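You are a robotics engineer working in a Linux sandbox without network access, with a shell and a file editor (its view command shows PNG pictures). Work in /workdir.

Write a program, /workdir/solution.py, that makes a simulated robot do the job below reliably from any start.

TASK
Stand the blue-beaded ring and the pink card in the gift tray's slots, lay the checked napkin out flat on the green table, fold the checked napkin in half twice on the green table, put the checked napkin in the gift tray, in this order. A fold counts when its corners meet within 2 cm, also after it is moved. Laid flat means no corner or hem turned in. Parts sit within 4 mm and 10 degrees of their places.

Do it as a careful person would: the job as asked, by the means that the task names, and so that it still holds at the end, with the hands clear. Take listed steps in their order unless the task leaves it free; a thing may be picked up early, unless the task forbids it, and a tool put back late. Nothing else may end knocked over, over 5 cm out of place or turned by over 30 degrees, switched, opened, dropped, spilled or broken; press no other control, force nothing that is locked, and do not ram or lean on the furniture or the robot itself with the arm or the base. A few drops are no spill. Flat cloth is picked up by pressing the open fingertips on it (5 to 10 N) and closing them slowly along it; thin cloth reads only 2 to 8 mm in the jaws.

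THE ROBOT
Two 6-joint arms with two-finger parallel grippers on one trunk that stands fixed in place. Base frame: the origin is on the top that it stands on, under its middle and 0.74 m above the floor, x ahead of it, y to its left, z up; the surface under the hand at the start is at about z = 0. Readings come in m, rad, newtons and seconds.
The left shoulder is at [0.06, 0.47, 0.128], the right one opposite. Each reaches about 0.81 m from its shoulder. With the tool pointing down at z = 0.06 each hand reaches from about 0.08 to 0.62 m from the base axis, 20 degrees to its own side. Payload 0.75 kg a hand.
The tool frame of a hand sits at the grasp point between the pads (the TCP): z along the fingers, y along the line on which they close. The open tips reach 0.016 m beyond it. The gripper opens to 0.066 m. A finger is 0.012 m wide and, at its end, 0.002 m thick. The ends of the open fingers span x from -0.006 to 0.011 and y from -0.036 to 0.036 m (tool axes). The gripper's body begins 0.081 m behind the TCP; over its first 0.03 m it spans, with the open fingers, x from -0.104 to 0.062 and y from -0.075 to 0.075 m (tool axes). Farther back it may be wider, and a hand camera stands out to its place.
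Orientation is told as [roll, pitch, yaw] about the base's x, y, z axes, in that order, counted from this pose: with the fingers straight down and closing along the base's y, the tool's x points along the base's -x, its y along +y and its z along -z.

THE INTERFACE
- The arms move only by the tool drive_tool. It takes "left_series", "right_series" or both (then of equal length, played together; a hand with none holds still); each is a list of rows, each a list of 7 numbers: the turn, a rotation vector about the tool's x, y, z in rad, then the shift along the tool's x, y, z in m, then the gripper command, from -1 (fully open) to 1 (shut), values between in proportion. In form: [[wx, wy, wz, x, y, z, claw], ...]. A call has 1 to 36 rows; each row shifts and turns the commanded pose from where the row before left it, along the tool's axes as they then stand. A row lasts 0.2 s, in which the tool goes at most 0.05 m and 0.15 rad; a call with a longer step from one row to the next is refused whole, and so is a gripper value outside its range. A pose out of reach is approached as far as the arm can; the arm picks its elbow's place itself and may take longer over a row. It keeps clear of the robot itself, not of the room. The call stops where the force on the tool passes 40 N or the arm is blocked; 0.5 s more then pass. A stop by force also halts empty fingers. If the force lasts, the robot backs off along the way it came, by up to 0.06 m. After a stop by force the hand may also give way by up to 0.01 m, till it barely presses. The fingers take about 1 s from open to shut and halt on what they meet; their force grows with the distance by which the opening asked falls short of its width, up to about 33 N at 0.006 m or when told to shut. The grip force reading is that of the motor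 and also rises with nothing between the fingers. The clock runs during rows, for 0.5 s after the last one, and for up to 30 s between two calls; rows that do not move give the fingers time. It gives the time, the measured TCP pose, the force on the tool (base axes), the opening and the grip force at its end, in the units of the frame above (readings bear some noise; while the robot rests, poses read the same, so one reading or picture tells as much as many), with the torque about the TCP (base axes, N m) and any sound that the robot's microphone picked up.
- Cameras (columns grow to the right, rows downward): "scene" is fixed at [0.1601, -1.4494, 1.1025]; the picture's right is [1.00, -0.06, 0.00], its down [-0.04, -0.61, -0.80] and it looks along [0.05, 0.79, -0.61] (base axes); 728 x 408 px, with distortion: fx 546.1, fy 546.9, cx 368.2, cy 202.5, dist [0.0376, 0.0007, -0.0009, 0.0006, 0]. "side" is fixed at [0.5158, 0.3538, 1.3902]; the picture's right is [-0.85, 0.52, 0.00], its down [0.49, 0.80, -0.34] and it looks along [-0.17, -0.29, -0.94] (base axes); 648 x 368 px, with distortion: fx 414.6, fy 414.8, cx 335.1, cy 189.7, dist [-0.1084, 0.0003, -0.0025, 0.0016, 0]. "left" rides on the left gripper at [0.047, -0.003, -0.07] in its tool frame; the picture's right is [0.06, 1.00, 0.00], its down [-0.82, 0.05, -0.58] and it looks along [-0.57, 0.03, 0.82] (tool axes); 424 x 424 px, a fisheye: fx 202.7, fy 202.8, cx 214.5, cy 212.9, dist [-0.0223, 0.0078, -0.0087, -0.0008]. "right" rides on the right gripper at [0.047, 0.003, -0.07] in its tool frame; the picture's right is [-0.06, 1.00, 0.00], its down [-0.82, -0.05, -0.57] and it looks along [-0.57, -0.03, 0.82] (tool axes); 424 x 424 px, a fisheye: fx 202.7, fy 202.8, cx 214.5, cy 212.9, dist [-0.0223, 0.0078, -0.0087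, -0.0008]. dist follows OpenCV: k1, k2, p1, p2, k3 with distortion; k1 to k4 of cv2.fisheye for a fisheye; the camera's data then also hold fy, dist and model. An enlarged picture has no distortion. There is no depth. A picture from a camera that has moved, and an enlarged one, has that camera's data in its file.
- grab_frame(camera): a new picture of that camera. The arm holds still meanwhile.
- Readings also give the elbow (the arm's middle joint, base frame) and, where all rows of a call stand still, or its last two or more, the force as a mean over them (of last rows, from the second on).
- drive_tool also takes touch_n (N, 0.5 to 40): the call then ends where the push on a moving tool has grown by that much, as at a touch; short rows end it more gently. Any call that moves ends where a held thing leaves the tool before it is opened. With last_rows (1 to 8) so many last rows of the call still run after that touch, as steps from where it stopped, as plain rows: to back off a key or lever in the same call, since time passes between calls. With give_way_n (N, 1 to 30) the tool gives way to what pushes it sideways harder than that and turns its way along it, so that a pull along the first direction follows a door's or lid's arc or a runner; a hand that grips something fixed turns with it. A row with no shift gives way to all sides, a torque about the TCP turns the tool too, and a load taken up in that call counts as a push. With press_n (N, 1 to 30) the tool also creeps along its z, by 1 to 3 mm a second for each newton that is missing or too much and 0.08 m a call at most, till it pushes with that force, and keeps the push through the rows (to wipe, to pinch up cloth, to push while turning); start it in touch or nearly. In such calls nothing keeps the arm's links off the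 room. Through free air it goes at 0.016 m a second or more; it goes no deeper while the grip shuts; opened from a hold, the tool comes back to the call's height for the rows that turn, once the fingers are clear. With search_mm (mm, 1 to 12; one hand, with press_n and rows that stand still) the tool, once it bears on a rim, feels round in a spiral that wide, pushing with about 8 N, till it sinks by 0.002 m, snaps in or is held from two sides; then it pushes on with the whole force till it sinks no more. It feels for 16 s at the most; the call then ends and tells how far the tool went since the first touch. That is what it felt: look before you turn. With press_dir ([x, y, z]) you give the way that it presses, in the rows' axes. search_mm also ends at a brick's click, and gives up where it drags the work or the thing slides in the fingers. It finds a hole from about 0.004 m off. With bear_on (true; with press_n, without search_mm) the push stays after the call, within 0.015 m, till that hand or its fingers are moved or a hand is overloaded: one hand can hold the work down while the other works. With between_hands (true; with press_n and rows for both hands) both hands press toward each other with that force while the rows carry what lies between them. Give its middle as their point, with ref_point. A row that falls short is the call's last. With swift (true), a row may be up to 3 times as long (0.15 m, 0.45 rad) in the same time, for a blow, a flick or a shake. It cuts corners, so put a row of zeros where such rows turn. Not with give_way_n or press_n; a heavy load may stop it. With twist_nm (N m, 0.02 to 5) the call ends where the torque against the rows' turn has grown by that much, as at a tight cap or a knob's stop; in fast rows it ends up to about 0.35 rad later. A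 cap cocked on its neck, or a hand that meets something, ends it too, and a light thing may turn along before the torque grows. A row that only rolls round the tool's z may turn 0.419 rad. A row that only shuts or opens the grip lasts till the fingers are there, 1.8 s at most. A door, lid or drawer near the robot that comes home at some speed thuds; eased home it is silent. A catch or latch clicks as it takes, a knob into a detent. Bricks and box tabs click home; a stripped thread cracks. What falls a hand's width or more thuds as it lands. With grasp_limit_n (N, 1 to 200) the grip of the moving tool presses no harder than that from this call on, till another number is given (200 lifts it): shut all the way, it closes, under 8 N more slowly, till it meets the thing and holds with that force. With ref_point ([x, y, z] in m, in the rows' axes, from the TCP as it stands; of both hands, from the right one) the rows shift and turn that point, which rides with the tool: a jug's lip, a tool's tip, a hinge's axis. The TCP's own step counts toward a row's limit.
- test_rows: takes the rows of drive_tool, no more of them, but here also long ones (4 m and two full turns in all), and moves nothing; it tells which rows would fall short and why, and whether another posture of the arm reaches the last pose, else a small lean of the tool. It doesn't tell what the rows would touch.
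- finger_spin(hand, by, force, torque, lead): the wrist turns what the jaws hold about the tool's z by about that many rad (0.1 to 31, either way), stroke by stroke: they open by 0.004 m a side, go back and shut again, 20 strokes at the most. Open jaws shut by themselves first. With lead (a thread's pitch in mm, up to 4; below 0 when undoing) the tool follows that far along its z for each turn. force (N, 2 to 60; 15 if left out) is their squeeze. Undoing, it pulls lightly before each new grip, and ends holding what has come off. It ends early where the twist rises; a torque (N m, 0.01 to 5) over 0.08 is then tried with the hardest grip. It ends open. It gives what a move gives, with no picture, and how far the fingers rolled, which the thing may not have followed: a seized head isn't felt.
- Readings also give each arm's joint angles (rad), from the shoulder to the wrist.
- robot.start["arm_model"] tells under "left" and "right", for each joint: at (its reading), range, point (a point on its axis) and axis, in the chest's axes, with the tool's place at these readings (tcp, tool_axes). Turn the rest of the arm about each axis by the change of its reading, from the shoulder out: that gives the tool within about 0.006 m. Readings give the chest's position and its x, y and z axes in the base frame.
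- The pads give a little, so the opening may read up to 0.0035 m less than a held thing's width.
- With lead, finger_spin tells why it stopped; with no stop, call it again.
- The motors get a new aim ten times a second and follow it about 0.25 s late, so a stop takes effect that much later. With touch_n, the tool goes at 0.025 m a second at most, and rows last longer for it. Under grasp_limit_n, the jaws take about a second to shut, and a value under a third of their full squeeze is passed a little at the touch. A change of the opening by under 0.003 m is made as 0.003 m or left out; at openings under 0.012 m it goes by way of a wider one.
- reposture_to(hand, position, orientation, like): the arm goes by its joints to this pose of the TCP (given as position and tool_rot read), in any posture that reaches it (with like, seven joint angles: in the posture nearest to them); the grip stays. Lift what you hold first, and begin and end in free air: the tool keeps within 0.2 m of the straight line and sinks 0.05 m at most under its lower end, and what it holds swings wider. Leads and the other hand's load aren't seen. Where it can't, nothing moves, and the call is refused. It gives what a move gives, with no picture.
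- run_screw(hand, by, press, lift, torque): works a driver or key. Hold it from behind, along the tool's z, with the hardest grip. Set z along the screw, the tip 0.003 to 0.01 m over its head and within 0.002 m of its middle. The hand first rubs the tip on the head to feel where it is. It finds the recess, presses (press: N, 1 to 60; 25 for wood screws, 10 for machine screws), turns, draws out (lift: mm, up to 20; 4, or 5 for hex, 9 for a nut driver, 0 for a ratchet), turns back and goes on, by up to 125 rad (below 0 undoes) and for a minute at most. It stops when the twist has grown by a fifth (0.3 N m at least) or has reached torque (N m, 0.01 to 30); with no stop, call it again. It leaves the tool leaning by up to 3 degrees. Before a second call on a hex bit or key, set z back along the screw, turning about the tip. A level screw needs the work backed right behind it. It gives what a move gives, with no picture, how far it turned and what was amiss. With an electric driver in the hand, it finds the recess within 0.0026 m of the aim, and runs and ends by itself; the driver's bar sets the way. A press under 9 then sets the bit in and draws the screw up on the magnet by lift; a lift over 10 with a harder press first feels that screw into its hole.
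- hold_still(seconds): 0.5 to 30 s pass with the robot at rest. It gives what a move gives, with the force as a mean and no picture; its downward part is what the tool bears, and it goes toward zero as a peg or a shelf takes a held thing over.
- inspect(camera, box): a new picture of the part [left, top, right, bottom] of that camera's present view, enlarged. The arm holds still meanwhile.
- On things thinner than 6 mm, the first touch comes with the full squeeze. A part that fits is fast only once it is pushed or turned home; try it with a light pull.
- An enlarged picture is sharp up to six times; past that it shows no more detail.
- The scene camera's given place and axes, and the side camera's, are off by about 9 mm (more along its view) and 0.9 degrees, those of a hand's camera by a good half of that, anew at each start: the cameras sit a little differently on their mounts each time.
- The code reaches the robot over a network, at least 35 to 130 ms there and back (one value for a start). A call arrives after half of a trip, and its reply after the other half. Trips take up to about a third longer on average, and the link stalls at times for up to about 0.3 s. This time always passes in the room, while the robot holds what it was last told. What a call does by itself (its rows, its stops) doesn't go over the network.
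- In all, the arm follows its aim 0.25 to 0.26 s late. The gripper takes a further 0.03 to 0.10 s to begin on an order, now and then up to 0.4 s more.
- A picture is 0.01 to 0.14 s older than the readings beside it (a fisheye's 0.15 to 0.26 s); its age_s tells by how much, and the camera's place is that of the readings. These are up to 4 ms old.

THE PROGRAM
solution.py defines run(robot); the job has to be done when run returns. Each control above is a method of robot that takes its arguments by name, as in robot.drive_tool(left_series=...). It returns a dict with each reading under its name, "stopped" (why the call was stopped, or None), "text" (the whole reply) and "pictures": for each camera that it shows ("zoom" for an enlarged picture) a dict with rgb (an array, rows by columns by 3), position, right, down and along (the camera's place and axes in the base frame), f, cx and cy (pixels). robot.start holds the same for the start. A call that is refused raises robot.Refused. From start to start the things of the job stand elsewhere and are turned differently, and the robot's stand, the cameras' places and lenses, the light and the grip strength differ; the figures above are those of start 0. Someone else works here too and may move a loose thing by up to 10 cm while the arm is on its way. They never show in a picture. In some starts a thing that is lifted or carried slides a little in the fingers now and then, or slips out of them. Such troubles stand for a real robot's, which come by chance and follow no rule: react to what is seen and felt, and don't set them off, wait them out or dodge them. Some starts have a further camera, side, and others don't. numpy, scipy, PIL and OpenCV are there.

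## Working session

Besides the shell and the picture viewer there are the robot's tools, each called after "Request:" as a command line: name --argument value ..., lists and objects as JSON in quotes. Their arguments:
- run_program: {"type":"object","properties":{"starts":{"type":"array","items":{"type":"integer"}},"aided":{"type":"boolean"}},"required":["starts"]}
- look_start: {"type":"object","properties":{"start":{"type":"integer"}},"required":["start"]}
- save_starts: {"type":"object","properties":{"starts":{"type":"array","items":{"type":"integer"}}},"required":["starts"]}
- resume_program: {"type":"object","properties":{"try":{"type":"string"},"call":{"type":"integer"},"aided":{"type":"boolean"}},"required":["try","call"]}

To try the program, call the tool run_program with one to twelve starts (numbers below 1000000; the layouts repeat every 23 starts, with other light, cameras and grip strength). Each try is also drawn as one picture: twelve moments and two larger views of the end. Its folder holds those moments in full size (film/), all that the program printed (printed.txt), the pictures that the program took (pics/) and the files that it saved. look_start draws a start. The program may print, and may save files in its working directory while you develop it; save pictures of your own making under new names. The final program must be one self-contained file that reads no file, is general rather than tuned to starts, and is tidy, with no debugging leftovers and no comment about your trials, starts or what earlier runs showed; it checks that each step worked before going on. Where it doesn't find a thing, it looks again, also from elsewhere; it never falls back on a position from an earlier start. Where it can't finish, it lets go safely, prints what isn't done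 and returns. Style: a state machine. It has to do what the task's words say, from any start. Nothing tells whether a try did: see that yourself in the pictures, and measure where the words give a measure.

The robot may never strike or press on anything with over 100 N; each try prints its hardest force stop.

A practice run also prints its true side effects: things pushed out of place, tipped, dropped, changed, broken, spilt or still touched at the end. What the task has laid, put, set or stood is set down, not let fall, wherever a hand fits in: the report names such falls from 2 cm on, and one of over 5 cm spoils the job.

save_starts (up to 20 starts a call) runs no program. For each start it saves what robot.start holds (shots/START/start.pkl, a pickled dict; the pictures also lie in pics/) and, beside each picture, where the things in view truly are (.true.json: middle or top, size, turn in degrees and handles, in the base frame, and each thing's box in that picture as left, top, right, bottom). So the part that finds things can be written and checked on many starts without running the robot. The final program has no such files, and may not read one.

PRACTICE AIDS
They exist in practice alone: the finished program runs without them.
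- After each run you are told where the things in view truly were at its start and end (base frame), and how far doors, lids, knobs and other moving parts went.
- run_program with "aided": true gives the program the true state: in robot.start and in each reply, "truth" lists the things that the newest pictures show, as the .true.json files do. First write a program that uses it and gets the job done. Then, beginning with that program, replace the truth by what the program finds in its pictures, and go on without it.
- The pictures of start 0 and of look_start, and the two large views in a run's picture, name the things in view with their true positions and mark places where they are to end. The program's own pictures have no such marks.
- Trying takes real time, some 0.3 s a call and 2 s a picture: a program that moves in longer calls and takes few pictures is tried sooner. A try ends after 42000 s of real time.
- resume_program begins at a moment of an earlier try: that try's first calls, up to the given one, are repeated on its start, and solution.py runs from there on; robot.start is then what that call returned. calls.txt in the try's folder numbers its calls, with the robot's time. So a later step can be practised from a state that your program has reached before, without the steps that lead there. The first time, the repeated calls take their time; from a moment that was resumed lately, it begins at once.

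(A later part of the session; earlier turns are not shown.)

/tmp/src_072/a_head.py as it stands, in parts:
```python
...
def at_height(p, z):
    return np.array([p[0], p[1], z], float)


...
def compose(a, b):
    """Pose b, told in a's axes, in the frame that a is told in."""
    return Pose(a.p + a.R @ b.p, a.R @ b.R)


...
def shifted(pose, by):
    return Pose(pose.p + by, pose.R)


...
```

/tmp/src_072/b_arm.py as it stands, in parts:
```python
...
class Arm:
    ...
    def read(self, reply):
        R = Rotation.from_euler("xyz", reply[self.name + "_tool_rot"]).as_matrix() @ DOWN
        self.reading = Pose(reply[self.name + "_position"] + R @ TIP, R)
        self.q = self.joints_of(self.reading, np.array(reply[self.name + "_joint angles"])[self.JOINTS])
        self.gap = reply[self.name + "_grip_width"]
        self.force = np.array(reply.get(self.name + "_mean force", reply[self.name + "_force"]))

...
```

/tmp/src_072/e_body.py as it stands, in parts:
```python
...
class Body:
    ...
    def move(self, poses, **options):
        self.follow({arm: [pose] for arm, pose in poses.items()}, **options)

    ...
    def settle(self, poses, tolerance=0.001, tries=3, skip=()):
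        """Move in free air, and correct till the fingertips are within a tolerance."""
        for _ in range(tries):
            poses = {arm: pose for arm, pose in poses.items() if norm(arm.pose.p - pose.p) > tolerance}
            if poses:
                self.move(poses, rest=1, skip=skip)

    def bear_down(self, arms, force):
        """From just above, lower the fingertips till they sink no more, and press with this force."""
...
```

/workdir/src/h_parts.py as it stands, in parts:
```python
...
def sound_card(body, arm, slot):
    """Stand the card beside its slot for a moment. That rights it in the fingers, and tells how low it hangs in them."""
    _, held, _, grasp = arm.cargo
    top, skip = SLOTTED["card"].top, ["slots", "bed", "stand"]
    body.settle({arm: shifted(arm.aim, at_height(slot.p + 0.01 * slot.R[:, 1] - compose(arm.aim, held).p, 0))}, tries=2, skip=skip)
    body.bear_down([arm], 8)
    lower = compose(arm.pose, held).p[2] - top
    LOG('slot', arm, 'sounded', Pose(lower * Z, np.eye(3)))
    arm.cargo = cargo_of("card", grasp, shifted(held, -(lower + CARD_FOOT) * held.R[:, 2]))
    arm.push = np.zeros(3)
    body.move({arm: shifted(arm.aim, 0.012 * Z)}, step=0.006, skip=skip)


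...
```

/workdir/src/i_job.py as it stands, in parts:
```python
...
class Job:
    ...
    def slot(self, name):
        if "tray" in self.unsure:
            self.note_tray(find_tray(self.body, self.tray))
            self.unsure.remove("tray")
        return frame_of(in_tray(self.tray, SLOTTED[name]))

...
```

```bash
cd /workdir && python dev/sum.py 077
```

```text
## 58 {} | 219:23% T | 235:39% H1.88 230>247 | 253:63% H2.13L 215>238 | 277:97% d9 s337-347 t23 c30 H2.30L 232>276 | 302:100% d6 s342-348 t8 c7 F(0,0) FOLD1 320>322 | 321:50% d4 s171-353 t30 c7 pairs 6 27 F(1,None) slide | 333:50% d3 s173-347 t32 c7 pairs 5 26 F(1,None) FOLD2 | 359:25% d7 s145-184 t38 c22 worst 41 H1.35 [flatten: stopped in row 5 (right hand): the held thing left the tool] | 377:24% d8 s141-195 t34 c26 worst 40 H0.75 127>159 | 395:25% d20 s134-260 t49 c90 pairs 41 48 T [flatten: a pinch came up empty] | 406:24% d18 s137-250 t47 c89 pairs 40 44 T | 423:37% H1.27L 124>154 | 442:65% H1.71L [flatten: no way through [[0.49, -0.08, 0.02], [0.23, -0.12, 0.02]]] | 450:65% H1.38L [flatten: a pinch came up empty] | 469:61% [Not done: lay the napkin out flat; fold the napkin twice; put the napk]
## 59 {} | 148:21% T | 165:35% H0.85L 237>308 | 192:53% H1.74L 193>269 | 214:63% H1.82L 195>221 | 239:85% H2.41L 229>254 | 262:97% d13 s334-349 t20 c12 H2.32L 231>250 | 284:98% d5 s338-343 t11 c8 F(None,0) H2.50L [flatten: no way through [[0.52, 0.11, 0.04], [0.49, -0.17, 0.04]]] | 292:98% d5 s338-343 t11 c7 F(0,0) FOLD1 314>316 | 311:50% d8 s167-351 t24 c9 pairs 7 11 F(None,1) H2.76L [flatten: no way through [[0.38, 0.12, 0.01], [0.35, -0.16, 0.01]]] | 320:50% d8 s166-351 t24 c9 pairs 7 11 F(None,1) H2.08L | 329:50% d8 s165-350 t24 c10 pairs 7 11 F(None,1) H2.08L 234>258 | 354:49% d5 s165-346 t18 c8 pairs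 6 6 F(1,1) H2.58L 237>254 | 378:48% H1.85L 234>254 | 403:48% H1.85L 236>255 [flatten: no way through [[0.49, 0.15, -0.0], [0.49, -0.15, -0.0]]] | 429:53% H1.50L 186>217 | 449:91% d9 s292-356 t24 c40 H1.89L 212>237 | 473:99% d3 s341-346 t10 c16 [Not done: lay the napkin out flat; fold the napkin twice; put the napk]
## 60 {} [RIGID FAILED 1] | 253:21% T | 269:47% H1.33 166>171 | 286:36% H0.71 171>190 | 304:36% H0.57 170>215 | 324:38% H0.83 186>212 | 343:49% H1.25 229>242 | 362:83% H1.72L 215>252 | 386:96% d5 s334-343 t30 c21 H2.01L 193>216 | 406:74% H1.78L [flatten: a pinch came up empty] | 426:72% H1.53 237>263 | 446:80% H1.64L 199>236 | 470:83% [while letting go: the stand is nowhere to be seen] [Not done: lay the napkin out flat; fold the napkin twice; put the napk]
## 61 {} | 150:21% T | 167:43% H1.56 208>223 | 186:82% H2.35L 230>273 | 213:99% d7 s339-354 t19 c16 H2.53L [flatten: no way through [[0.21, 0.12, 0.02], [0.49, 0.12, 0.02]]] | 221:99% d7 s337-356 t19 c14 H2.41L FLIP 230>256 | 240:86% d4 s287-348 t29 c21 H2.50L 234>260 | 266:99% d3 s344-350 t13 c7 F(0,0) FOLD1 321>323 | 285:53% d2 s174-353 t10 c5 pairs 4 8 F(1,1) slide | 296:52% d2 s175-344 t9 c5 pairs 5 8 F(1,1) FOLD2 | 321:26% d2 s174-178 t33 c8 worst 28 F(2,None) slide | 333:26% d3 s174-176 t30 c7 worst 30 F(2,None) slide | 345:26% d2 s173-177 t32 c9 worst 35 F(2,None) slide | 357:26% d3 s173-177 t32 c9 worst 38 F(2,None) slide | 369:26% d3 s171-179 t34 c9 worst 37 F(2,None) slide | 380:27% d3 s172-178 t33 c8 worst 36 F(2,None) slide | 392:26% d3 s171-179 t35 c10 worst 37 F(2,None) slide | 404:26% d3 s165-181 t33 c9 worst 40 F(2,None) slide | 416:26% d3 s164-179 t32 c8 worst 39 F(2,None) slide | 428:26% d4 s162-180 t31 c9 worst 40 F(2,None) slide | 440:26% d4 s160-180 t32 c9 worst 41 F(2,None) slide | 451:25%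 d4 s160-179 t32 c8 worst 40 F(2,None) slide | 463:25% d4 s159-179 t33 c9 worst 40 F(2,None) slide | 475:26% d5 s161-180 t33 c9 worst 42 H1.66 [flatten: a pinch came up empty] | 491:25% d4 s164-176 t39 c22 worst 36 H1.54 148>157 | 509:43% d2 s172-313 t35 c11 pairs 8 11 [Not done: lay the napkin out flat; fold the napkin twice; put the napk]
## 62 {} [RIGID FAILED 1] | 273:24% T [flatten: stopped in row 5 (left hand): the held thing left the tool] | 285:26% T | 302:44% H0.75L 242>256 | 324:67% H1.01 247>308 | 345:89% d14 s309-338 t33 c6 H2.70L 227>257 | 371:97% d8 s333-347 t31 c11 H2.47L 240>244 | 391:94% d7 s330-344 t30 c30 H2.37L 234>253 | 413:94% d21 s326-350 t30 c17 H2.04L 219>236 | 440:90% d21 s316-347 t31 c29 H1.63L 193>224 | 458:91% d9 s303-353 t31 c28 H2.03L 222>239 | 482:95% d7 s332-348 t31 c25 [while letting go: the stand is nowhere to be seen] [Not done: lay the napkin out flat; fold the napkin twice; put the napk]
## 63 {} [RIGID FAILED 1] | 242:24% T | 259:34% H1.87L 196>253 | 286:50% H1.17L 167>203 | 307:48% H0.92L [flatten: no way through [[0.34, 0.14, 0.02], [0.3, -0.02, 0.02]]] | 315:48% H0.79 172>178 | 332:81% H2.68L 238>256 | 357:88% d39 s313-330 t34 c48 H1.79L 198>231 | 381:92% d30 s318-339 t35 c14 H2.39L 225>256 | 405:94% d28 s312-350 t41 c7 H2.70L 237>257 | 430:96% d43 s310-351 t34 c16 H2.22L 242>246 | 454:92% d38 s318-346 t33 c19 H2.03L 215>242 | 482:93% d47 s289-354 t34 c21 H2.13L 231>258 | 506:94% d47 s286-362 t34 c22 [while letting go: the stand is nowhere to be seen] [Not done: lay the napkin out flat; fold the napkin twice; put the napk]
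## 64 {} [ring: the ring is not where it was] [ring: the ring is nowhere to be seen] [RIGID FAILED 0] | 255:28% T | 269:46% T | 285:54% T | 301:30% T | 317:44% T [flatten: a pinch came up empty] | 328:43% T | 344:41% T | 360:33% T | 376:28% [Not done: lay the napkin out flat; fold the napkin twice; put the napk]
## 65 {} [RIGID FAILED 1] | 228:22% T | 244:35% H1.18L 164>222 | 265:73% H2.32L 235>253 | 287:93% d48 s313-342 t35 c7 H2.73L 235>261 | 316:94% d50 s299-351 t34 c9 H2.18L 234>253 | 339:94% d46 s305-346 t34 c6 H2.67L [flatten: stopped in row 18 (left hand): the held thing left the tool] | 356:19% T [flatten: a pinch came up empty] | 367:19% T | 384:27% T | 400:24% T | 417:23% T | 433:26% H0.65 162>291 | 460:56% H1.41L 172>287 | 486:61% [while letting go: the stand is nowhere to be seen] [Not done: lay the napkin out flat; fold the napkin twice; put the napk]
## 66 {} [ring: the ring is not where it was] [RIGID FAILED 1] | 282:26% T | 298:27% H1.02 [flatten: a pinch came up empty] | 316:28% H0.53L 133>177 | 336:35% H1.95L 211>258 | 360:72% H1.49L 189>215 | 379:76% H1.90L [flatten: no way through [[0.22, 0.13, 0.0], [0.19, -0.08, 0.01]]] | 388:75% H1.62L [flatten: no way through [[0.44, -0.12, 0.02], [0.21, -0.1, 0.02]]] | 396:75% H1.19 243>260 | 413:76% H1.69L 218>252 | 438:93% d5 s322-341 t29 c25 H2.04L 234>239 | 458:92% d5 s316-349 t31 c32 [while letting go: the stand is nowhere to be seen] [Not done: lay the napkin out flat; fold the napkin twice; put the napk]
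## 67 {} [ring: the ring is not where it was] [ring: the fallen ring is not in the hand as it was grasped] | 208:25% T | 224:27% T | 241:34% H1.32 259>279 | 259:67% H2.70L [flatten: no way through [[0.46, 0.1, 0.01], [0.4, -0.17, 0.01]]] | 268:67% H1.98L [flatten: no way through [[0.46, 0.1, 0.01], [0.4, -0.16, 0.01]]] | 277:67% H1.48 297>313 | 296:86% d4 s305-348 t32 c11 H2.21L 238>253 | 323:90% d14 s304-342 t16 c15 H1.79L 207>222 | 346:89% d21 s299-341 t27 c32 H2.05L 193>219 | 366:85% H2.28L 227>253 | 390:87% d23 s270-350 t29 c23 H2.06L 231>254 | 412:91% d9 s291-348 t19 c14 H2.16L [flatten: no way through [[0.21, 0.17, 0.02], [0.49, 0.12, 0.02]]] | 420:91% d9 s293-348 t19 c14 H1.62L 166>186 | 438:84% [Not done: lay the napkin out flat; fold the napkin twice; put the napk]
## 68 {} [ring: the ring is not where it was] [RIGID FAILED 1] | 263:22% T | 277:33% H1.85L [flatten: a pinch came up empty] | 296:32% H1.54L | 315:31% H0.78L 193>324 | 342:53% H1.01L [flatten: no way through [[0.31, -0.07, 0.02], [0.49, -0.15, 0.02]]] | 350:53% H0.61 221>265 | 370:65% H1.77L 203>235 | 393:83% H2.46L 237>254 | 414:93% d7 s307-359 t32 c15 H2.32L 238>255 | 437:92% d34 s306-359 t30 c20 H2.41L 230>255 | 463:97% d9 s330-353 t29 c10 H2.31L 239>254 | 486:95% d4 s332-349 t31 c20 [while letting go: the stand is nowhere to be seen] [Not done: lay the napkin out flat; fold the napkin twice; put the napk]
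## 69 {} | 169:25% T | 185:35% H1.18 228>259 | 204:42% H1.15 181>208 | 222:67% H1.78 262>316 | 243:81% H2.41L 226>267 | 266:97% d6 s336-346 t12 c25 H2.47L 235>252 | 288:96% d5 s328-348 t14 c20 H2.12L 236>252 | 309:95% d14 s323-350 t20 c27 H2.36L 228>248 | 330:98% d4 s341-344 t7 c21 H2.25L FLIP 236>253 | 349:82% H1.71L 207>235 | 370:99% d3 s341-347 t16 c12 F(None,0) H2.57L 231>271 | 394:99% d3 s342-346 t17 c12 F(None,0) H2.26L FLIP 238>268 | 414:87% d5 s292-344 t17 c16 H2.57L 238>268 | 436:98% d11 s342-349 t12 c17 H2.70L 236>269 | 459:100% d5 s342-346 t9 c9 F(None,0) [Not done: lay the napkin out flat; fold the napkin twice; put the napk]
```

```bash
cd /workdir && for s in 60 62 68 58; do echo "#### $s"; awk '/== card/{f=1} f{print} /RIGID|== stand_back/{exit}' runs/077_start$s/out.txt | grep -v "fit l\| at \[\|gripped" | cut -c1-190 | head -36; done
```

```text
#### 60
75 t122 == card
 88 down [256.7 -11.9  -1.4] [ 0.1 -0.1 -0. ]
90 t154 == card
 92 fit r card [-1.9 -0.6 -2.1] [-0.  -0.   0.3] q1.00 | card [256 -15  38] y180 t4
 94 fit r card [-0.3 -0.6 -0.2] [-0. -0. -0.] q1.00 | card [256 -15  38] y180 t4
 97 fit r card [-0.2 -1.9 -0.6] [ 0.  -0.  -0.1] q1.00 | card [256 -18  38] y180 t0
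 99 fit r slot [-2.   0.8 -0. ] [-0.  -0.  -0.2] q0.80 | card [ 455 -389   84] y89 t1
 106 sounded [ 0.   0.  13.3] [0. 0. 0.] [6. 1. 1.] | card [ 437 -395   76] y90 t1
 111 hover [15.6  1.1 31.4] [0.3 6.9 0.4] [-3. -0.  1.] | card [ 451 -410   81] y90 t7
 113 slid [41.8  0.2 22.1] [-0.3  7.   0.1] [-4. -2.  2.] | card [ 451 -383   72] y90 t7
 118 home [40.1  1.  13.2] [-0.  -0.2  0.5] [ 3.  0. 11.] | card [ 451 -391   59] y90 t0
120 t197 == check_card
 122 fit r card [0.9 1.6 7. ] [  1.4 -11.5  -0.4] q0.91 | card [ 451 -395   51] y90 t12
125 t207 == card
 127 fit r slot [ 0.   0.  -0.8] [-0.  -0.  -0.1] q0.67 | card [ 453 -389   83] y90 t1
 133 sounded [ 0.   0.  14.4] [0. 0. 0.] [4. 2. 2.] | card [ 439 -388   76] y90 t1
 138 hover [14.7  0.7 32. ] [0.1 7.1 0.1] [-7. -2. -1.] | card [ 452 -408   82] y90 t6
 140 slid [40.4  2.9 19.2] [ 0.3  7.2 -0. ] [-8. -3. -2.] | card [ 450 -382   69] y90 t6
 144 home [38.6  1.1 13.7] [0.4 0.2 0.4] [ 1. -0.  3.] | card [ 452 -390   59] y90 t1
146 t232 == check_card
 148 fit r card [4.6 1.4 7.4] [  2.  -12.3  -1.1] q0.95 | card [ 452 -392   51] y89 t13
151 t243 == card
 153 fit r slot [ 0.   0.2 -1.1] [-0.  -0.  -0.1] q0.73 | card [ 452 -391   82] y90 t1
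 158 sounded [ 0.   0.  14.5] [0. 0. 0.] [4. 1. 1.] | card [ 440 -389   76] y90 t1
 163 hover [17.2  0.5 33.5] [0.2 6.6 0.6] [4. 2. 2.] | card [ 452 -406   84] y90 t6
 165 slid [42.2  1.5 20. ] [ 0.2  6.7 -0.2] [-7. -4. -1.] | card [ 451 -381   70] y89 t6
 170 home [38.3  0.3 12.6] [-0.  -0.3 -0.1] [ 2.  2. 10.] | card [ 452 -391   58] y90 t1
172 t269 == check_card
 174 fit r card [1.9 1.6 7.3] [  1.6 -11.8  -1.3] q0.95 | card [ 452 -394   51] y89 t13
177 t279 == card
 179 fit r slot [ 0.   1.7 -0.7] [-0.  -0.  -0.2] q0.87 | card [ 452 -390   82] y90 t1
 185 sounded [ 0.   0.  15.7] [0. 0. 0.] [6. 2. 0.] | card [ 437 -388   77] y90 t1
 189 hover [15.2  0.2 32.9] [ 0.   7.1 -0. ] [-8. -3. -0.] | card [ 451 -407   84] y89 t6
 191 slid [41.5  0.2 20.2] [ 0.1  6.8 -0.1] [-8. -3. -1.] | card [ 451 -381   71] y89 t6
 196 home [37.6  0.6 11.7] [0.2 0.  0.4] [2. 2. 2.] | card [ 451 -391   59] y90 t1
198 t305 == check_card
#### 62
66 t107 == card
80 t140 == card
93 t164 == card
 105 down [262.6 -10.8  -1.1] [  0.2  -0.1 134.6]
107 t193 == card
 109 fit r card [-0.2  1.4  0.6] [ 0.  -0.  -0.2] q1.00 | card [267  -7  38] y-45 t1
 111 fit r card [-0.9 -1.6  0.2] [ 0.  -0.  -0.1] q1.00 | card [267  -7  38] y-45 t1
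 114 fit r card [-0.2  2.  -0.9] [ 0.  -0.  -0.4] q1.00 | card [265  -9  38] y-45 t0
 116 fit r slot [ 0.3  0.5 -0.6] [-0.  -0.   0.2] q1.00 | card [ 453 -391   78] y-90 t1
 122 sounded [ 0.   0.  16.1] [0. 0. 0.] [5. 2. 1.] | card [ 438 -391   72] y-90 t1
 127 hover [16.6  0.7 31.6] [0.2 6.6 0.6] [-4. -1. -2.] | card [ 452 -408   78] y-89 t7
 129 slid [42.1  1.2 19.2] [ 0.1  6.8 -0.3] [-8. -3. -0.] | card [ 450 -382   66] y-90 t7
 133 home [39.9 -0.2 14.8] [-0.1 -0.3  0.2] [1. 2. 8.] | card [ 452 -390   57] y-90 t3
135 t234 == check_card
 137 fit r card [2.3 1.3 8.5] [  0.8 -11.5  -0.3] q0.93 | card [ 452 -394   50] y-90 t12
140 t244 == card
 142 fit r slot [ 0.   2.5 -0.8] [-0. -0. -0.] q0.67 | card [ 451 -389   80] y-90 t1
 149 sounded [ 0.   0.  16.3] [0. 0. 0.] [5. 3. 1.] | card [ 436 -390   76] y-91 t1
 153 hover [16.1  0.7 32.3] [ 0.1  7.2 -0. ] [-7. -3. -0.] | card [ 449 -407   82] y-90 t7
 155 slid [40.7  1.1 19.9] [0.1 7.  0. ] [-8. -4. -0.] | card [ 449 -383   70] y-90 t6
 159 home [37.4 -0.6 13.9] [-0.2 -0.1  0.4] [2. 1. 6.] | card [ 450 -392   59] y-90 t1
161 t270 == check_card
 163 fit r card [-1.2  1.8  8. ] [-2.1 11.1 -0.1] q0.93 | card [ 450 -386   50] y-91 t12
166 t281 == card
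 168 fit r slot [ 0.   4.4 -1.3] [-0.  -0.  -0.3] q1.00 | card [ 453 -391   81] y-90 t1
 174 sounded [ 0.   0.  16.3] [0. 0. 0.] [4. 0. 1.] | card [ 432 -391   76] y-90 t1
 178 hover [15.4  0.2 33. ] [-0.   7.1  0.1] [ 1. -0.  2.] | card [ 447 -408   84] y-90 t8
 180 slid [42.2  1.3 19. ] [ 0.2  7.  -0.1] [-7. -2. -0.] | card [ 447 -382   70] y-91 t8
 185 home [38.  -0.5 12.9] [-0.3  0.   0.1] [4. 0. 4.] | card [ 448 -392   59] y-91 t1
187 t306 == check_card
 189 fit r card [-4.6  3.1  8.4] [-2.8 11.4  0.6] q0.91 | card [ 447 -390   51] y-91 t13
192 t317 == card
 194 fit r slot [ 0.1  6.  -1.6] [-0.  -0.  -0.5] q1.00 | card [ 452 -390   81] y-90 t1
 200 sounded [ 0.   0.  14.8] [0. 0. 0.] [5. 1. 2.] | card [ 432 -392   75] y-90 t2
 205 hover [17.1  1.  32.4] [0.1 6.7 0.3] [-7. -1. -2.] | card [ 445 -407   81] y-90 t8
 207 slid [43.5 -0.6 20.7] [-0.1  6.5 -0.2] [-7. -1. -0.] | card [ 447 -381   70] y-91 t8
#### 68
72 t128 == card
 92 down [259.5  -9.3  -1.5] [  0.1  -0.2 -45.7]
94 t165 == card
 96 fit r card [ 1.   0.5 -0.5] [-0.   0.   0.2] q1.00 | card [256 -10  38] y135 t2
 98 fit r card [ 0.5 -1.  -0.2] [ 0.  0. -0.] q0.98 | card [256 -10  38] y135 t2
 101 fit r card [-0.1  2.  -0.7] [-0.  0. -1.] q1.00 | card [258  -8  38] y134 t0
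 103 fit r slot [-1.2  1.3 -0.2] [ 0. -0.  0.] q0.95 | card [ 451 -390   84] y90 t0
 109 sounded [ 0.   0.  15.1] [0. 0. 0.] [4. 1. 1.] | card [ 436 -391   77] y90 t0
 113 hover [16.6 -0.  33.6] [-0.3  6.9  0.1] [2. 0. 2.] | card [ 450 -409   85] y90 t7
 115 slid [40.4  0.2 18.9] [ 0.1  7.  -0.1] [-7. -2. -0.] | card [ 451 -385   70] y90 t7
 120 home [36.6  0.1 11.5] [-0.1  0.2  0.3] [0. 2. 9.] | card [ 451 -395   59] y90 t0
122 t206 == check_card
 124 fit r card [-6.1  2.2  8. ] [ 1.2 11.6  0.9] q0.95 | card [ 451 -391   51] y90 t12
127 t217 == card
 129 fit r slot [ 0.   2.1 -1.5] [-0.  -0.  -0.1] q1.00 | card [ 452 -391   82] y90 t1
 134 sounded [ 0.   0.  17.4] [0. 0. 0.] [ 5. -0.  2.] | card [ 436 -390   78] y90 t1
 138 hover [15.9 -0.1 32.8] [-0.1  6.8 -0.4] [ 0. -0.  2.] | card [ 449 -408   85] y90 t8
 140 slid [41.3  0.5 21.2] [0.1 6.7 0.2] [-7. -1. -0.] | card [ 449 -383   73] y90 t8
 146 home [39.   0.8 11.8] [ 0.2 -0.4  0.4] [2. 0. 9.] | card [ 450 -391   59] y90 t0
148 t242 == check_card
 150 fit r card [1.7 2.5 8.1] [ -1.1 -11.6  -0.6] q0.89 | card [ 449 -394   51] y90 t12
153 t252 == card
 155 fit r slot [-1.6  3.1 -0.2] [-0.  -0.  -0.1] q1.00 | card [ 452 -388   81] y90 t1
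 159 sounded [ 0.   0.  16.2] [0. 0. 0.] [5. 2. 1.] | card [ 436 -390   77] y90 t1
 164 hover [16.6 -1.1 34.2] [-0.4  6.7 -0. ] [-1. -1.  2.] | card [ 449 -408   85] y90 t6
 166 slid [41.2  1.7 18.5] [0.3 6.7 0. ] [-8. -3. -1.] | card [ 447 -384   69] y90 t6
 171 home [38.  -0.1 11.8] [ 0.1  0.1 -0.1] [-0.  1.  8.] | card [ 449 -392   58] y90 t1
173 t276 == check_card
 175 fit r card [0.5 3.  7.8] [  0.2 -11.1  -1.1] q0.91 | card [ 449 -395   51] y90 t12
178 t287 == card
 180 fit r slot [ 0.   3.  -0.2] [-0.  -0.  -0.1] q0.88 | card [ 452 -391   82] y90 t1
 186 sounded [ 0.   0.  17.3] [0. 0. 0.] [5. 2. 1.] | card [ 435 -389   78] y90 t1
 190 hover [15.7 -0.3 33.1] [-0.1  7.  -0. ] [-4. -2. -0.] | card [ 449 -407   85] y90 t6
 192 slid [41.3  1.6 18.6] [ 0.1  6.7 -0. ] [-6. -3. -1.] | card [ 447 -382   70] y90 t6
 197 home [37.5  0.1 10.8] [ 0.2 -0.1  0.3] [ 2. -0.  9.] | card [ 449 -392   58] y90 t1
199 t312 == check_card
#### 58
71 t113 == card
 88 down [271.  -14.6 -18.9] [  0.    0.1 -45.3]
90 t144 == card
 92 fit r card [-0.  -3.9 -0.6] [ 0. -0. -0.] q0.62 | card [261  -8  38] y135 t0
 94 fit r card [ 0.  -0.3 -0.1] [-0.  -0.   0.1] q0.59 | card [261  -8  38] y135 t0
 97 fit r card [-0.  -0.2 -0.1] [-0.  -0.  -0.5] q0.45 | card [262  -7  38] y134 t0
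 99 fit r slot [ 0.7 -0.2 -0.6] [ 0. -0.  0.] q1.00 | card [ 450 -375   80] y90 t3
 104 sounded [ 0.   0.  18.2] [0. 0. 0.] [5. 2. 1.] | card [ 439 -374   78] y90 t2
 108 hover [16.6  0.7 33.4] [ 0.1  6.6 -0.2] [-7. -2.  0.] | card [ 452 -391   84] y90 t9
 110 slid [41.3 -0.1 19.5] [ 0.2  6.9 -0.2] [-7. -3. -0.] | card [ 453 -366   70] y90 t10
 115 home [38.3 -0.6 12.6] [ 0.  -0.1 -0.1] [3. 0. 8.] | card [ 453 -375   60] y90 t2
117 t184 == check_card
 119 fit r card [14.4  0.5  9.9] [  0.6 -13.7  -0.5] q0.98 | card [ 452 -382   52] y90 t14
122 t194 == card
 124 fit r slot [ 0.5  0.9 -0.2] [ 0.  -0.   0.1] q1.00 | card [ 452 -389   81] y90 t1
 130 sounded [ 0.   0.  16.3] [0. 0. 0.] [5. 2. 1.] | card [ 438 -386   76] y90 t1
 135 hover [15.7 -0.6 33.5] [-0.2  6.9 -0.1] [-2.  0.  0.] | card [ 452 -407   83] y90 t6
 137 slid [40.1  0.6 20.3] [ 0.2  6.9 -0. ] [-7. -4. -0.] | card [ 451 -382   70] y90 t6
 142 home [36.7 -1.2 14.9] [-0.   0.1  0.2] [ 1.  1. 10.] | card [ 453 -390   56] y90 t5
144 t219 == check_card
 146 fit r card [3.2 0.6 7.2] [  1.6 -11.6  -0.2] q0.95 | card [ 453 -393   51] y90 t12
149 t230 == card
 151 fit r slot [ 0.9  0.4 -0.5] [ 0.  -0.   0.2] q1.00 | card [ 452 -389   83] y90 t0
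 158 sounded [ 0.   0.  14.9] [0. 0. 0.] [6. 1. 1.] | card [ 438 -387   76] y90 t1
 163 hover [15.4 -0.6 32.8] [-0.1  7.2 -0. ] [-1. -0.  1.] | card [ 452 -406   83] y90 t7
 165 slid [41.6 -0.2 21.1] [-0.   6.6 -0.1] [-7. -5. -1.] | card [ 452 -381   71] y90 t6
 169 home [38.3  0.2 13.4] [ 0.3 -0.1  0.2] [2. 2. 3.] | card [ 452 -390   59] y90 t1
171 t255 == check_card
 173 fit r card [1.7 2.4 0.1] [ 2.3 -0.3  0.5] q0.98 | card [ 452 -389   43] y90 t0
173 t258 == stand_back
```

```bash
cd /workdir && python dev/sum.py 062 | cut -c1-260; for f in runs/062_start*/out.txt; do echo "## $f"; awk '/== card/{f=1} f{print} /RIGID|== stand_back/{exit}' $f | grep "home\|^card\|check_card:\|fit r card \[.*\[ 4" | cut -c1-150 | head -7; done; grep -n "SLOTTED\|CARD_FOOT\|CARD_SIZE" src/[a-f]*.py | head
```

```text
## 46 {'stroke2': 0.015} [ring: no way through [[0.36, 0.04, 0.09]]] [card: the card did not go home in its slot] [card: the fingertips found nothing to bear on] | 216:25% T | 233:35% H1.55 [flatten: stopped in row 2 (left hand): the held thing left the tool] 
## 47 {'stroke2': 0.035} [ring: the ring is not where it was] [ring: the ring did not go home in its slot] | 183:21% T | 199:28% T | 216:33% T | 233:37% H1.53 238>266 | 253:44% H1.84L 212>242 | 278:64% H1.65L 217>227 | 299:74% H1.58L 202>253 | 321:99% d3 s338-
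## 48 {'stroke2': 0.015} [card: stopped in row 6 (left hand): the held thing left the tool] [card: the card did not go home in its slot] [card: stopped in row 10 (right hand): the force on the tool passed its] [card: no way through [[0.45, -0.36, 0.05]]] [RIGI
## 49 {'stroke2': 0.035} | 127:20% T | 143:44% H1.04 193>241 | 164:73% H1.40 207>211 | 181:75% H2.49L 199>218 | 205:89% d13 s298-348 t27 c30 H2.41L 225>243 | 227:99% d3 s338-346 t10 c5 F(0,0) FOLD1 316>318 | 246:52% d3 s173-345 t17 c7 pairs 9 12 F(1,1) slide |
## 50 {'stroke2': 0.015} | 154:22% T | 171:34% T [flatten: stopped in row 4 (left hand): the held thing left the tool] | 183:34% T | 200:34% H0.76 205>251 | 221:51% H1.50L 179>202 | 240:90% d22 s282-350 t18 c30 H2.17L 228>249 | 264:99% d2 s339-346 t10 c17 F(0,
## 51 {'stroke2': 0.035} [card: the card did not go home in its slot] [card: the fingertips found nothing to bear on] [card: the card did not go home in its slot] [RIGID FAILED 1] [while letting go: no way through [[0.26, -0.01, 0.04]]] | 250:21% T [flatten: a
## 52 {'stroke2': 0.015} [ring: the ring is not where it was] [card: the card did not go home in its slot] [card: no way through [[0.45, -0.36, 0.05]]] [card: no way through [[0.44, -0.36, 0.05]]] [card: no way through [[0.44, -0.37, 0.05]]] [RIGID FAILED 1] [
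## 53 {'stroke2': 0.035} | 127:21% T | 144:33% H0.54 183>199 | 163:40% H1.08 150>179 | 182:63% H2.20L [flatten: no way through [[0.21, 0.07, 0.02], [0.46, 0.09, 0.02]]] | 190:63% H1.77 287>290 | 207:89% d7 s302-339 t22 c26 H2.19L 225>248 | 230:100% d3 s340-346
## 54 {'stroke2': 0.015} | 132:23% T | 149:34% H1.62 277>310 | 168:88% d10 s284-347 t32 c13 H2.78L 238>246 | 193:98% d5 s342-346 t10 c14 F(0,None) TUG | 208:92% d8 s316-350 t18 c13 H2.47L 238>249 | 229:99% d4 s339-348 t10 c8 F(0,0) FOLD1 318>320 | 248:50% d2 s
## 55 {'stroke2': 0.035} [ring: the ring's slot is not where it was] | 173:23% T | 190:48% H1.67L 186>219 | 209:80% H1.17L 205>221 | 232:93% d15 s313-354 t29 c34 H2.41L 236>245 | 255:99% d4 s337-344 t8 c6 F(0,0) FOLD1 314>316 | 274:49% d4 s173-346 t18 c7 pairs
## 56 {'stroke2': 0.015} | 130:21% T | 147:33% H1.60 263>268 | 164:37% H1.22L 154>165 | 182:70% H2.07L [flatten: no way through [[0.48, -0.11, 0.02], [0.2, -0.08, 0.02]]] | 190:70% H1.53L 236>248 | 211:88% d18 s299-345 t25 c31 H2.42L 237>245 | 231:99% d4 s339-
## 57 {'stroke2': 0.035} [ring: the ring is not where it was] | 174:21% T | 190:34% T | 206:42% H1.06 236>261 | 226:48% H1.09L 220>236 | 249:66% H1.77L 191>233 | 269:77% H1.77L 221>232 | 288:97% d4 s336-345 t17 c7 F(0,0) FOLD1 312>314 | 307:50% d4 s172-345 t16
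## runs/062_start46/out.txt
 100 home [43.7 -0.8 23.4] [-0.8 -0.5  0.5] [-5.  5. 22.] | card [ 454 -436   50] y-90 t12
card: the card did not go home in its slot
card: the fingertips found nothing to bear on
 139 home [37.6  0.6 11.4] [ 0.1  0.1 -0.2] [1. 0. 3.] | card [ 447 -450   55] y89 t17
 143 fit r card [-17.7   4.2  11.9] [-2.3 12.7  2.3] q0.86 | card [ 447 -451   52] y89 t15
 159 home [38.4 -0.3 15.1] [-0.2 -0.6  0. ] [-3.  1. 12.] | card [ 450 -440   43] y89 t0
 163 fit r card [-0.6  4.4  2.3] [-0.1 -0.6  0.6] q0.89 | card [ 450 -440   43] y89 t0
## runs/062_start47/out.txt
 155 home [41.2 -0.6 14.1] [-0.4 -0.2  0.6] [2. 1. 2.] | card [ 455 -384   43] y-89 t1
 159 fit r card [3.  3.2 1.7] [ 2.4 -0.1  0.5] q1.00 | card [ 455 -384   43] y-89 t0
## runs/062_start48/out.txt
card: stopped in row 6 (left hand): the held thing left the tool; the commanded pose is now the measured one
 115 home [44.8 -0.9 22.1] [-0.7 -0.5  0.1] [-0.  5. 25.] | card [ 455 -384   50] y-90 t12
card: the card did not go home in its slot
 133 home [37.2 -3.5 26.9] [-1.3  0.2  0.4] [-2.  0. 28.] | card [ 455 -392   51] y-90 t14
card: the card did not go home in its slot
 151 home [37.3 -6.3 30.8] [-2.3  0.1  0.4] [ 1.  0. 33.] | card [ 457 -390   53] y-90 t16
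card: the card did not go home in its slot
## runs/062_start49/out.txt
 99 home [39.5  1.2 11.7] [ 0.1 -0.   0.4] [2. 1. 4.] | card [ 452 -390   44] y-90 t0
 103 fit r card [ 0.4  2.8 -0.3] [ 2.6 -0.2  0.3] q0.95 | card [ 452 -390   43] y-90 t0
## runs/062_start50/out.txt
 105 home [38.4  1.5 12. ] [ 0.1 -0.1  0.6] [ 2.  0. 13.] | card [ 453 -440   43] y90 t1
 109 fit r card [0.8 2.8 0.7] [ 2.5 -0.   0.2] q0.98 | card [ 453 -440   43] y90 t0
## runs/062_start51/out.txt
 103 home [44.1 -2.1 25.5] [-1.4 -0.6  0.2] [-6.  2. 24.] | card [ 453 -387   50] y-90 t12
card: the card did not go home in its slot
 119 home [44.2 -1.9 24.5] [-1.2 -0.8  0.4] [-2.  3. 24.] | card [ 451 -386   50] y90 t12
card: the card did not go home in its slot
 136 home [42.4 -2.9 24.9] [-1.2 -0.8  0.4] [ 0.  1. 23.] | card [ 452 -387   51] y90 t12
card: the card did not go home in its slot
 153 home [39.8 -5.7 27.8] [-1.6 -0.2  0.2] [-1. -1. 28.] | card [ 454 -389   52] y90 t14
## runs/062_start52/out.txt
 128 home [42.4 -5.6 35.2] [-2.7 -0.7  0.5] [-1. -2. 34.] | card [ 458 -389   61] y90 t1
card: the card did not go home in its slot
 145 home [37.7 -6.7 32.4] [-2.4 -0.5  0.2] [-4. -3. 35.] | card [ 459 -395   53] y91 t17
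card: the card did not go home in its slot
 164 home [37.4 -5.4 27.4] [-1.5 -0.6  0.2] [-4. -1. 33.] | card [ 453 -383   51] y-91 t13
card: the card did not go home in its slot
 181 home [37.3 -7.5 34.3] [-2.7 -0.   0.4] [-2. -1. 33.] | card [ 454 -386   54] y-91 t19
## runs/062_start53/out.txt
 99 home [40.7  0.5 12.5] [ 0.1 -0.2  0.2] [1. 3. 8.] | card [ 453 -390   43] y90 t0
 103 fit r card [0.6 1.5 0.9] [2.5 0.  0.5] q0.98 | card [ 453 -390   43] y90 t0
## runs/062_start54/out.txt
 102 home [39.6  0.4 11.2] [ 0.  -0.1  0.3] [4. 2. 3.] | card [ 452 -389   43] y-90 t0
 106 fit r card [1.2 2.5 0.4] [ 2.3 -0.   0.4] q1.00 | card [ 452 -389   43] y-90 t0
## runs/062_start55/out.txt
 143 home [40.1 -1.2 17.2] [-0.3  0.   0.3] [ 3.  1. 16.] | card [ 455 -388   43] y-90 t0
 147 fit r card [ 1.6  1.6 -1.2] [ 3.7 -0.1  0.1] q0.95 | card [ 455 -388   43] y-90 t0
## runs/062_start56/out.txt
 102 home [39.4 -1.  17.8] [-0.4 -0.5  0. ] [-4.  2. 10.] | card [ 453 -390   43] y90 t0
 106 fit r card [1.  2.6 0.7] [ 2.1 -0.2  0.4] q1.00 | card [ 453 -390   43] y90 t0
## runs/062_start57/out.txt
 145 home [38.5  0.7 10.7] [-0.4 -0.   0.5] [-0.  2. 10.] | card [ 449 -391   43] y-90 t0
 149 fit r card [-0.5  3.  -0.6] [ 0.5 -1.3  0.8] q0.86 | card [ 450 -391   43] y-90 t0
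src/f_things.py:11:CARD_SIZE = (0.078, 0.060)
src/f_things.py:12:CARD_FOOT, CARD_TOP = 0.008, 0.068                          # heights of its edges in the stand
src/f_things.py:236:    half, top = CARD_SIZE[0] / 2 * X, CARD_SIZE[1] * Z
src/f_things.py:291:SLOTTED = {"ring": Box(0.1223 * X + 0.06 * Y, -np.pi / 2, (0.099, 0.037), 0.0305),
src/f_things.py:303:    return box_edges(SLOTTED[name], lambda picture: -tint(picture), inside, lambda picture: picture.light > 0, False)
```

```bash
cd /workdir && python - <<'E'
p='src/h_parts.py'; s=open(p).read()
a="""    body.settle({arm: shifted(arm.aim, at_height(slot.p + 0.01 * slot.R[:, 1] - compose(arm.aim, held).p, 0))}, tries=2, skip=skip)
    body.bear_down([arm], 8)
"""
b="""    offset = at_height(slot.p + 0.009 * slot.R[:, 1], top + 0.001) - compose(arm.aim, held).p
    body.settle({arm: shifted(arm.aim, at_height(offset, 0))}, tries=2, skip=skip)
    body.move({arm: shifted(arm.aim, offset[2] * Z)}, step=0.003, free=False, skip=skip)
    body.bear_down([arm], 8)
"""
assert a in s
s=s.replace(a,b).replace("body.move({arm: shifted(arm.aim, 0.012 * Z)}, step=0.006, skip=skip)","body.move({arm: shifted(arm.aim, (0.012 + max(lower, 0)) * Z)}, step=0.006, skip=skip)")
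open(p,'w').write(s)
E
for s in 64 66 67 68; do echo "#### $s"; awk '/== ring/{f=1} f{print} /RIGID|== card/{exit}' runs/077_start$s/out.txt | grep -v " at \[\|hover\|slid" | cut -c1-170 | head -24; done
```

```text
#### 64
26 t33 == ring
 28 fit l ring [ 0.2 -0.4  1.1] [ 0.  -0.   0.6] q0.73 | ring [115 335  38] y-174 t0
 30 fit l ring [ 0.1 -0.4 -0.2] [ 0.  -0.  -0.1] q0.68 | ring [115 335  38] y-174 t0
 32 gripped 0.0551 lean 43
 33 fit l ring [0.2 0.7 0.1] [-0.  -0.3  0.1] q0.68 | ring [115 335  38] y-174 t0
 35 fit l ring [ 0.8 -0.5 -0.3] [ 0.1 -0.4  0.1] q0.64 | ring [257 -60  47] y-89 t0
 37 down [257.6 -58.6   1. ] [ 0.2  0.2 90. ]
 39 fit l ring [ 0.4 -0.7  0. ] [ 0.2 -0.4  0.1] q0.67 | ring [257 -60  38] y-89 t0
 39 centre -0.002
42 t77 == ring
 44 fit r ring [0. 0. 0.] [0. 0. 0.] q0.00 | ring [234 -96  39] y-98 t142
ring: the ring is not where it was
   at take:250<slot_in:482<ring:99
44 t82 == ring
 48 any ring [277.1 -98.5  10.2] [ 54.6 -65.8 -80. ] 0.53 | ring [228 -96  37] y-99 t151
 51 fit r fallen ring [-4.8 10.3  0.7] [ 1.5  7.3 -3.7] q0.05 | fallen ring [228 -96  37] y-99 t151
 53 any ring [277.3 -97.8   9.4] [ 54.2 -65.  -80.8] 0.53 | ring [228 -96  37] y-99 t151
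 56 fit r fallen ring [1.9 1.6 8.9] [-5.4  1.6  3.4] q0.05 | fallen ring [228 -96  37] y-99 t151
 58 any ring [ 273.4 -102.    18.2] [ 59.2 -70.9 -81.4] 0.44 | ring [228 -96  37] y-99 t151
 61 fit r fallen ring [-4.1 -3.1  3.5] [-3.5  4.9  8.9] q0.06 | fallen ring [228 -96  37] y-99 t151
 63 any ring [ 273.5 -104.8   16.9] [ 59.6 -72.  -83. ] 0.45 | ring [228 -96  37] y-99 t151
 66 fit r fallen ring [ 2.2  2.4 17.9] [-4.3 -1.7  4.1] q0.09 | fallen ring [228 -96  37] y-99 t151
 68 any ring [ 273.5 -104.7   16.3] [ 60.2 -72.  -83.9] 0.45 | ring [228 -96  37] y-99 t151
 71 fit r fallen ring [-3.  10.6  1. ] [-0.7  1.5 -3.6] q0.05 | fallen ring [228 -96  37] y-99 t151
#### 66
26 t34 == ring
 28 fit l ring [0. 0. 0.] [0. 0. 0.] q0.00 | ring [357  83  18] y-133 t67
ring: the ring is not where it was
   at take:250<bring:321<<genexpr>:101<ring:101
28 t53 == ring
 32 any ring [385.   60.4   2. ] [  29.7  -68.3 -117.9] 0.56 | ring [357  83  18] y-133 t67
 35 fit l fallen ring [0.  2.1 2.5] [ 6.7 -0.3  0.3] q0.42 | fallen ring [357  83  18] y-133 t67
 37 any ring [185.6 230.1  17.3] [64.6 77.9 39.6] 0.06 | ring [357  83  18] y-133 t67
 37 any ring [384.2  61.    2.9] [  27.6  -69.7 -116.6] 0.59 | ring [357  83  18] y-133 t67
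 40 fit l fallen ring [0.3 1.8 0.4] [ 6.1  0.7 -1.7] q0.43 | fallen ring [357  83  18] y-133 t67
 42 fit l fallen ring [-1.7  0.7  0.5] [ 0.2  0.7 -0.4] q0.82 | fallen ring [357  83  18] y-133 t67
 44 fit l fallen ring [-0.1 -0.1  0.4] [-0.  -0.  -0.1] q0.83 | fallen ring [357  83  18] y-133 t67
 46 gripped 0.0161 lean 42
 47 fit l fallen ring [-1.6  0.6  0.5] [ 1.1 -0.5  1.9] q0.86 | fallen ring [358  84  19] y-132 t68
 49 fit l fallen ring [-1.1  4.1  0.5] [ 0.6  1.6 -4.4] q0.84 | fallen ring [263  -7  43] y-5 t1
 51 down [259.6  -4.1   0.7] [-0.4  0.5 -4.3]
53 t100 == ring
 55 fit r ring [ 2.4 -1.2  0.2] [ 0.  -0.  -0.5] q0.91 | ring [260  -7  38] y-5 t0
 57 fit r ring [ 0.2 -0.5  0.4] [ 0.  -0.   0.2] q0.91 | ring [260  -7  38] y-5 t0
 59 gripped 0.0519 lean 4
 60 fit r ring [-1.1 -0.2  0.5] [-0.5  0.6 -0. ] q0.82 | ring [260  -6  38] y-5 t1
 62 fit r ring [-0.1 -0.4 -0.4] [-0.4  0.3  0.1] q0.78 | ring [ 455 -303   83] y-90 t1
 63 fit r slot [ 0.5 -0.7 -0. ] [-0.  -0.   0.2] q0.53 | ring [ 455 -303   83] y-90 t1
 73 home [40.1 -3.3 13.5] [-0.4 -0.3  0.2] [-5. -5.  4.] | ring [ 450 -272   51] y-90 t0
#### 67
26 t34 == ring
 28 fit l ring [0. 0. 0.] [0. 0. 0.] q0.00 | ring [ 52 151  18] y-21 t67
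ring: the ring is not where it was
   at take:250<bring:321<<genexpr>:101<ring:101
28 t51 == ring
 32 any ring [ 32.1 115.2  -3.3] [ 19.8  83.1 138.8] 0.61 | ring [ 52 151  18] y-21 t67
 35 fit l fallen ring [-0.6  7.3  6.9] [ 4.9  2.7 -1.7] q0.50 | fallen ring [ 52 151  18] y-21 t67
 37 fit l fallen ring [ 2.  -3.4  0.4] [-0.5  0.1 -0.3] q0.61 | fallen ring [ 52 151  18] y-21 t67
 39 fit l fallen ring [-0.1  0.1  0. ] [0. 0. 0.] q0.59 | fallen ring [ 52 151  18] y-21 t67
 41 gripped 0.0162 lean 41
 42 fit l fallen ring [0.9 1.3 1. ] [1.2 0.3 1.4] q0.63 | fallen ring [ 51 151  19] y-20 t68
 44 fit l fallen ring [-12.2  18.1  -7.4] [13.1 17.1 17.2] q0.26 | fallen ring [257   5  43] y-151 t25
ring: the fallen ring is not in the hand as it was grasped
   at check_cargo:271<bring:323<<genexpr>:96<ring:96
 48 down [260.   -9.9   3.3] [ 0.6 -0.7 -1.1]
52 t100 == ring
 56 any ring [249.1  33.5   4.2] [61.3  8.  10. ] 0.65 | ring [257  -3  18] y-168 t67
 59 fit l fallen ring [-1.5  0.3  0.1] [6.4 0.2 1.6] q0.94 | fallen ring [257  -3  18] y-168 t67
 61 fit r fallen ring [-2.3 -1.7 -1.2] [-1.1  0.1 -0.3] q0.65 | fallen ring [257  -3  18] y-168 t67
 63 fit r fallen ring [-1.1  0.6 -0.2] [ 0.  -0.   0.1] q0.61 | fallen ring [257  -3  18] y-168 t67
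 65 gripped 0.0162 lean 42
 66 fit r fallen ring [-0.7 -0.6  1.6] [ 1.2 -0.2  0.5] q0.71 | fallen ring [255  -4  19] y-168 t67
 68 fit r fallen ring [1.4 4.2 0.2] [ 1.4 -0.6 -3.8] q0.80 | fallen ring [260 -17  45] y-5 t1
 71 down [258.  -15.3   0.2] [  0.1  -0.6 175.9]
#### 68
26 t34 == ring
 28 fit l ring [0. 0. 0.] [0. 0. 0.] q0.00 | ring [ 59 194  18] y75 t67
ring: the ring is not where it was
   at take:250<bring:321<<genexpr>:101<ring:101
28 t53 == ring
 32 any ring [ 29.7 205.8   2.5] [50.7 43.  67.2] 0.62 | ring [ 59 194  18] y75 t67
 35 fit l fallen ring [2.3 0.6 1.1] [ 4.6 -2.6  1.9] q0.85 | fallen ring [ 59 194  18] y75 t67
 37 fit l fallen ring [ 1.2 -0.1 -1.4] [-0.1 -0.8  0.2] q0.80 | fallen ring [ 59 194  18] y75 t67
 39 fit l fallen ring [-1.5  0.3  0.5] [ 0.1  0.4 -0.4] q0.93 | fallen ring [ 59 194  18] y75 t67
 41 gripped 0.0162 lean 42
 42 fit l fallen ring [ 0.8 -0.4  0.1] [ 0.4  0.3 -0.5] q0.96 | fallen ring [ 60 197  19] y76 t67
 44 fit l fallen ring [ 1.7 -1.  -0.8] [-0.3  0.4 -0.1] q0.74 | fallen ring [254  -6  47] y0 t2
 46 down [260.3  -9.9   1.6] [ 0.2 -0.1 -0.2]
48 t91 == ring
 50 fit r ring [-6.   3.2 -0.7] [ 0.  -0.  -0.9] q0.79 | ring [251  -5  38] y0 t0
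 52 fit r ring [-0.2 -0.4  0.1] [0.  0.  0.1] q0.86 | ring [251  -5  38] y0 t0
 54 gripped 0.0512 lean 4
 55 fit r ring [-1.2 -0.2  0.2] [-0.5  0.8  0. ] q0.82 | ring [251  -5  38] y0 t1
 57 fit r ring [-0.6 -1.4 -0.1] [-0.5  0.4  0. ] q0.76 | ring [ 454 -303   84] y-90 t1
 58 fit r slot [-0.3 -0.7  0.7] [-0.   0.   0.1] q0.92 | ring [ 454 -303   84] y-90 t1
 68 home [40.2 -2.2 12.6] [-0.1 -0.3 -0. ] [-5. -3.  1.] | ring [ 450 -272   51] y-90 t1
 70 fit r ring [-1.4  0.6 -0.4] [0.6 1.1 0.3] q0.74 | ring [ 450 -272   51] y-90 t0
 70 centre 0.0
 72 fit r ring [ 1.4 -1.5 -1. ] [ 0.1 -0.2  0.1] q0.77 | ring [ 450 -272   51] y-90 t0
```

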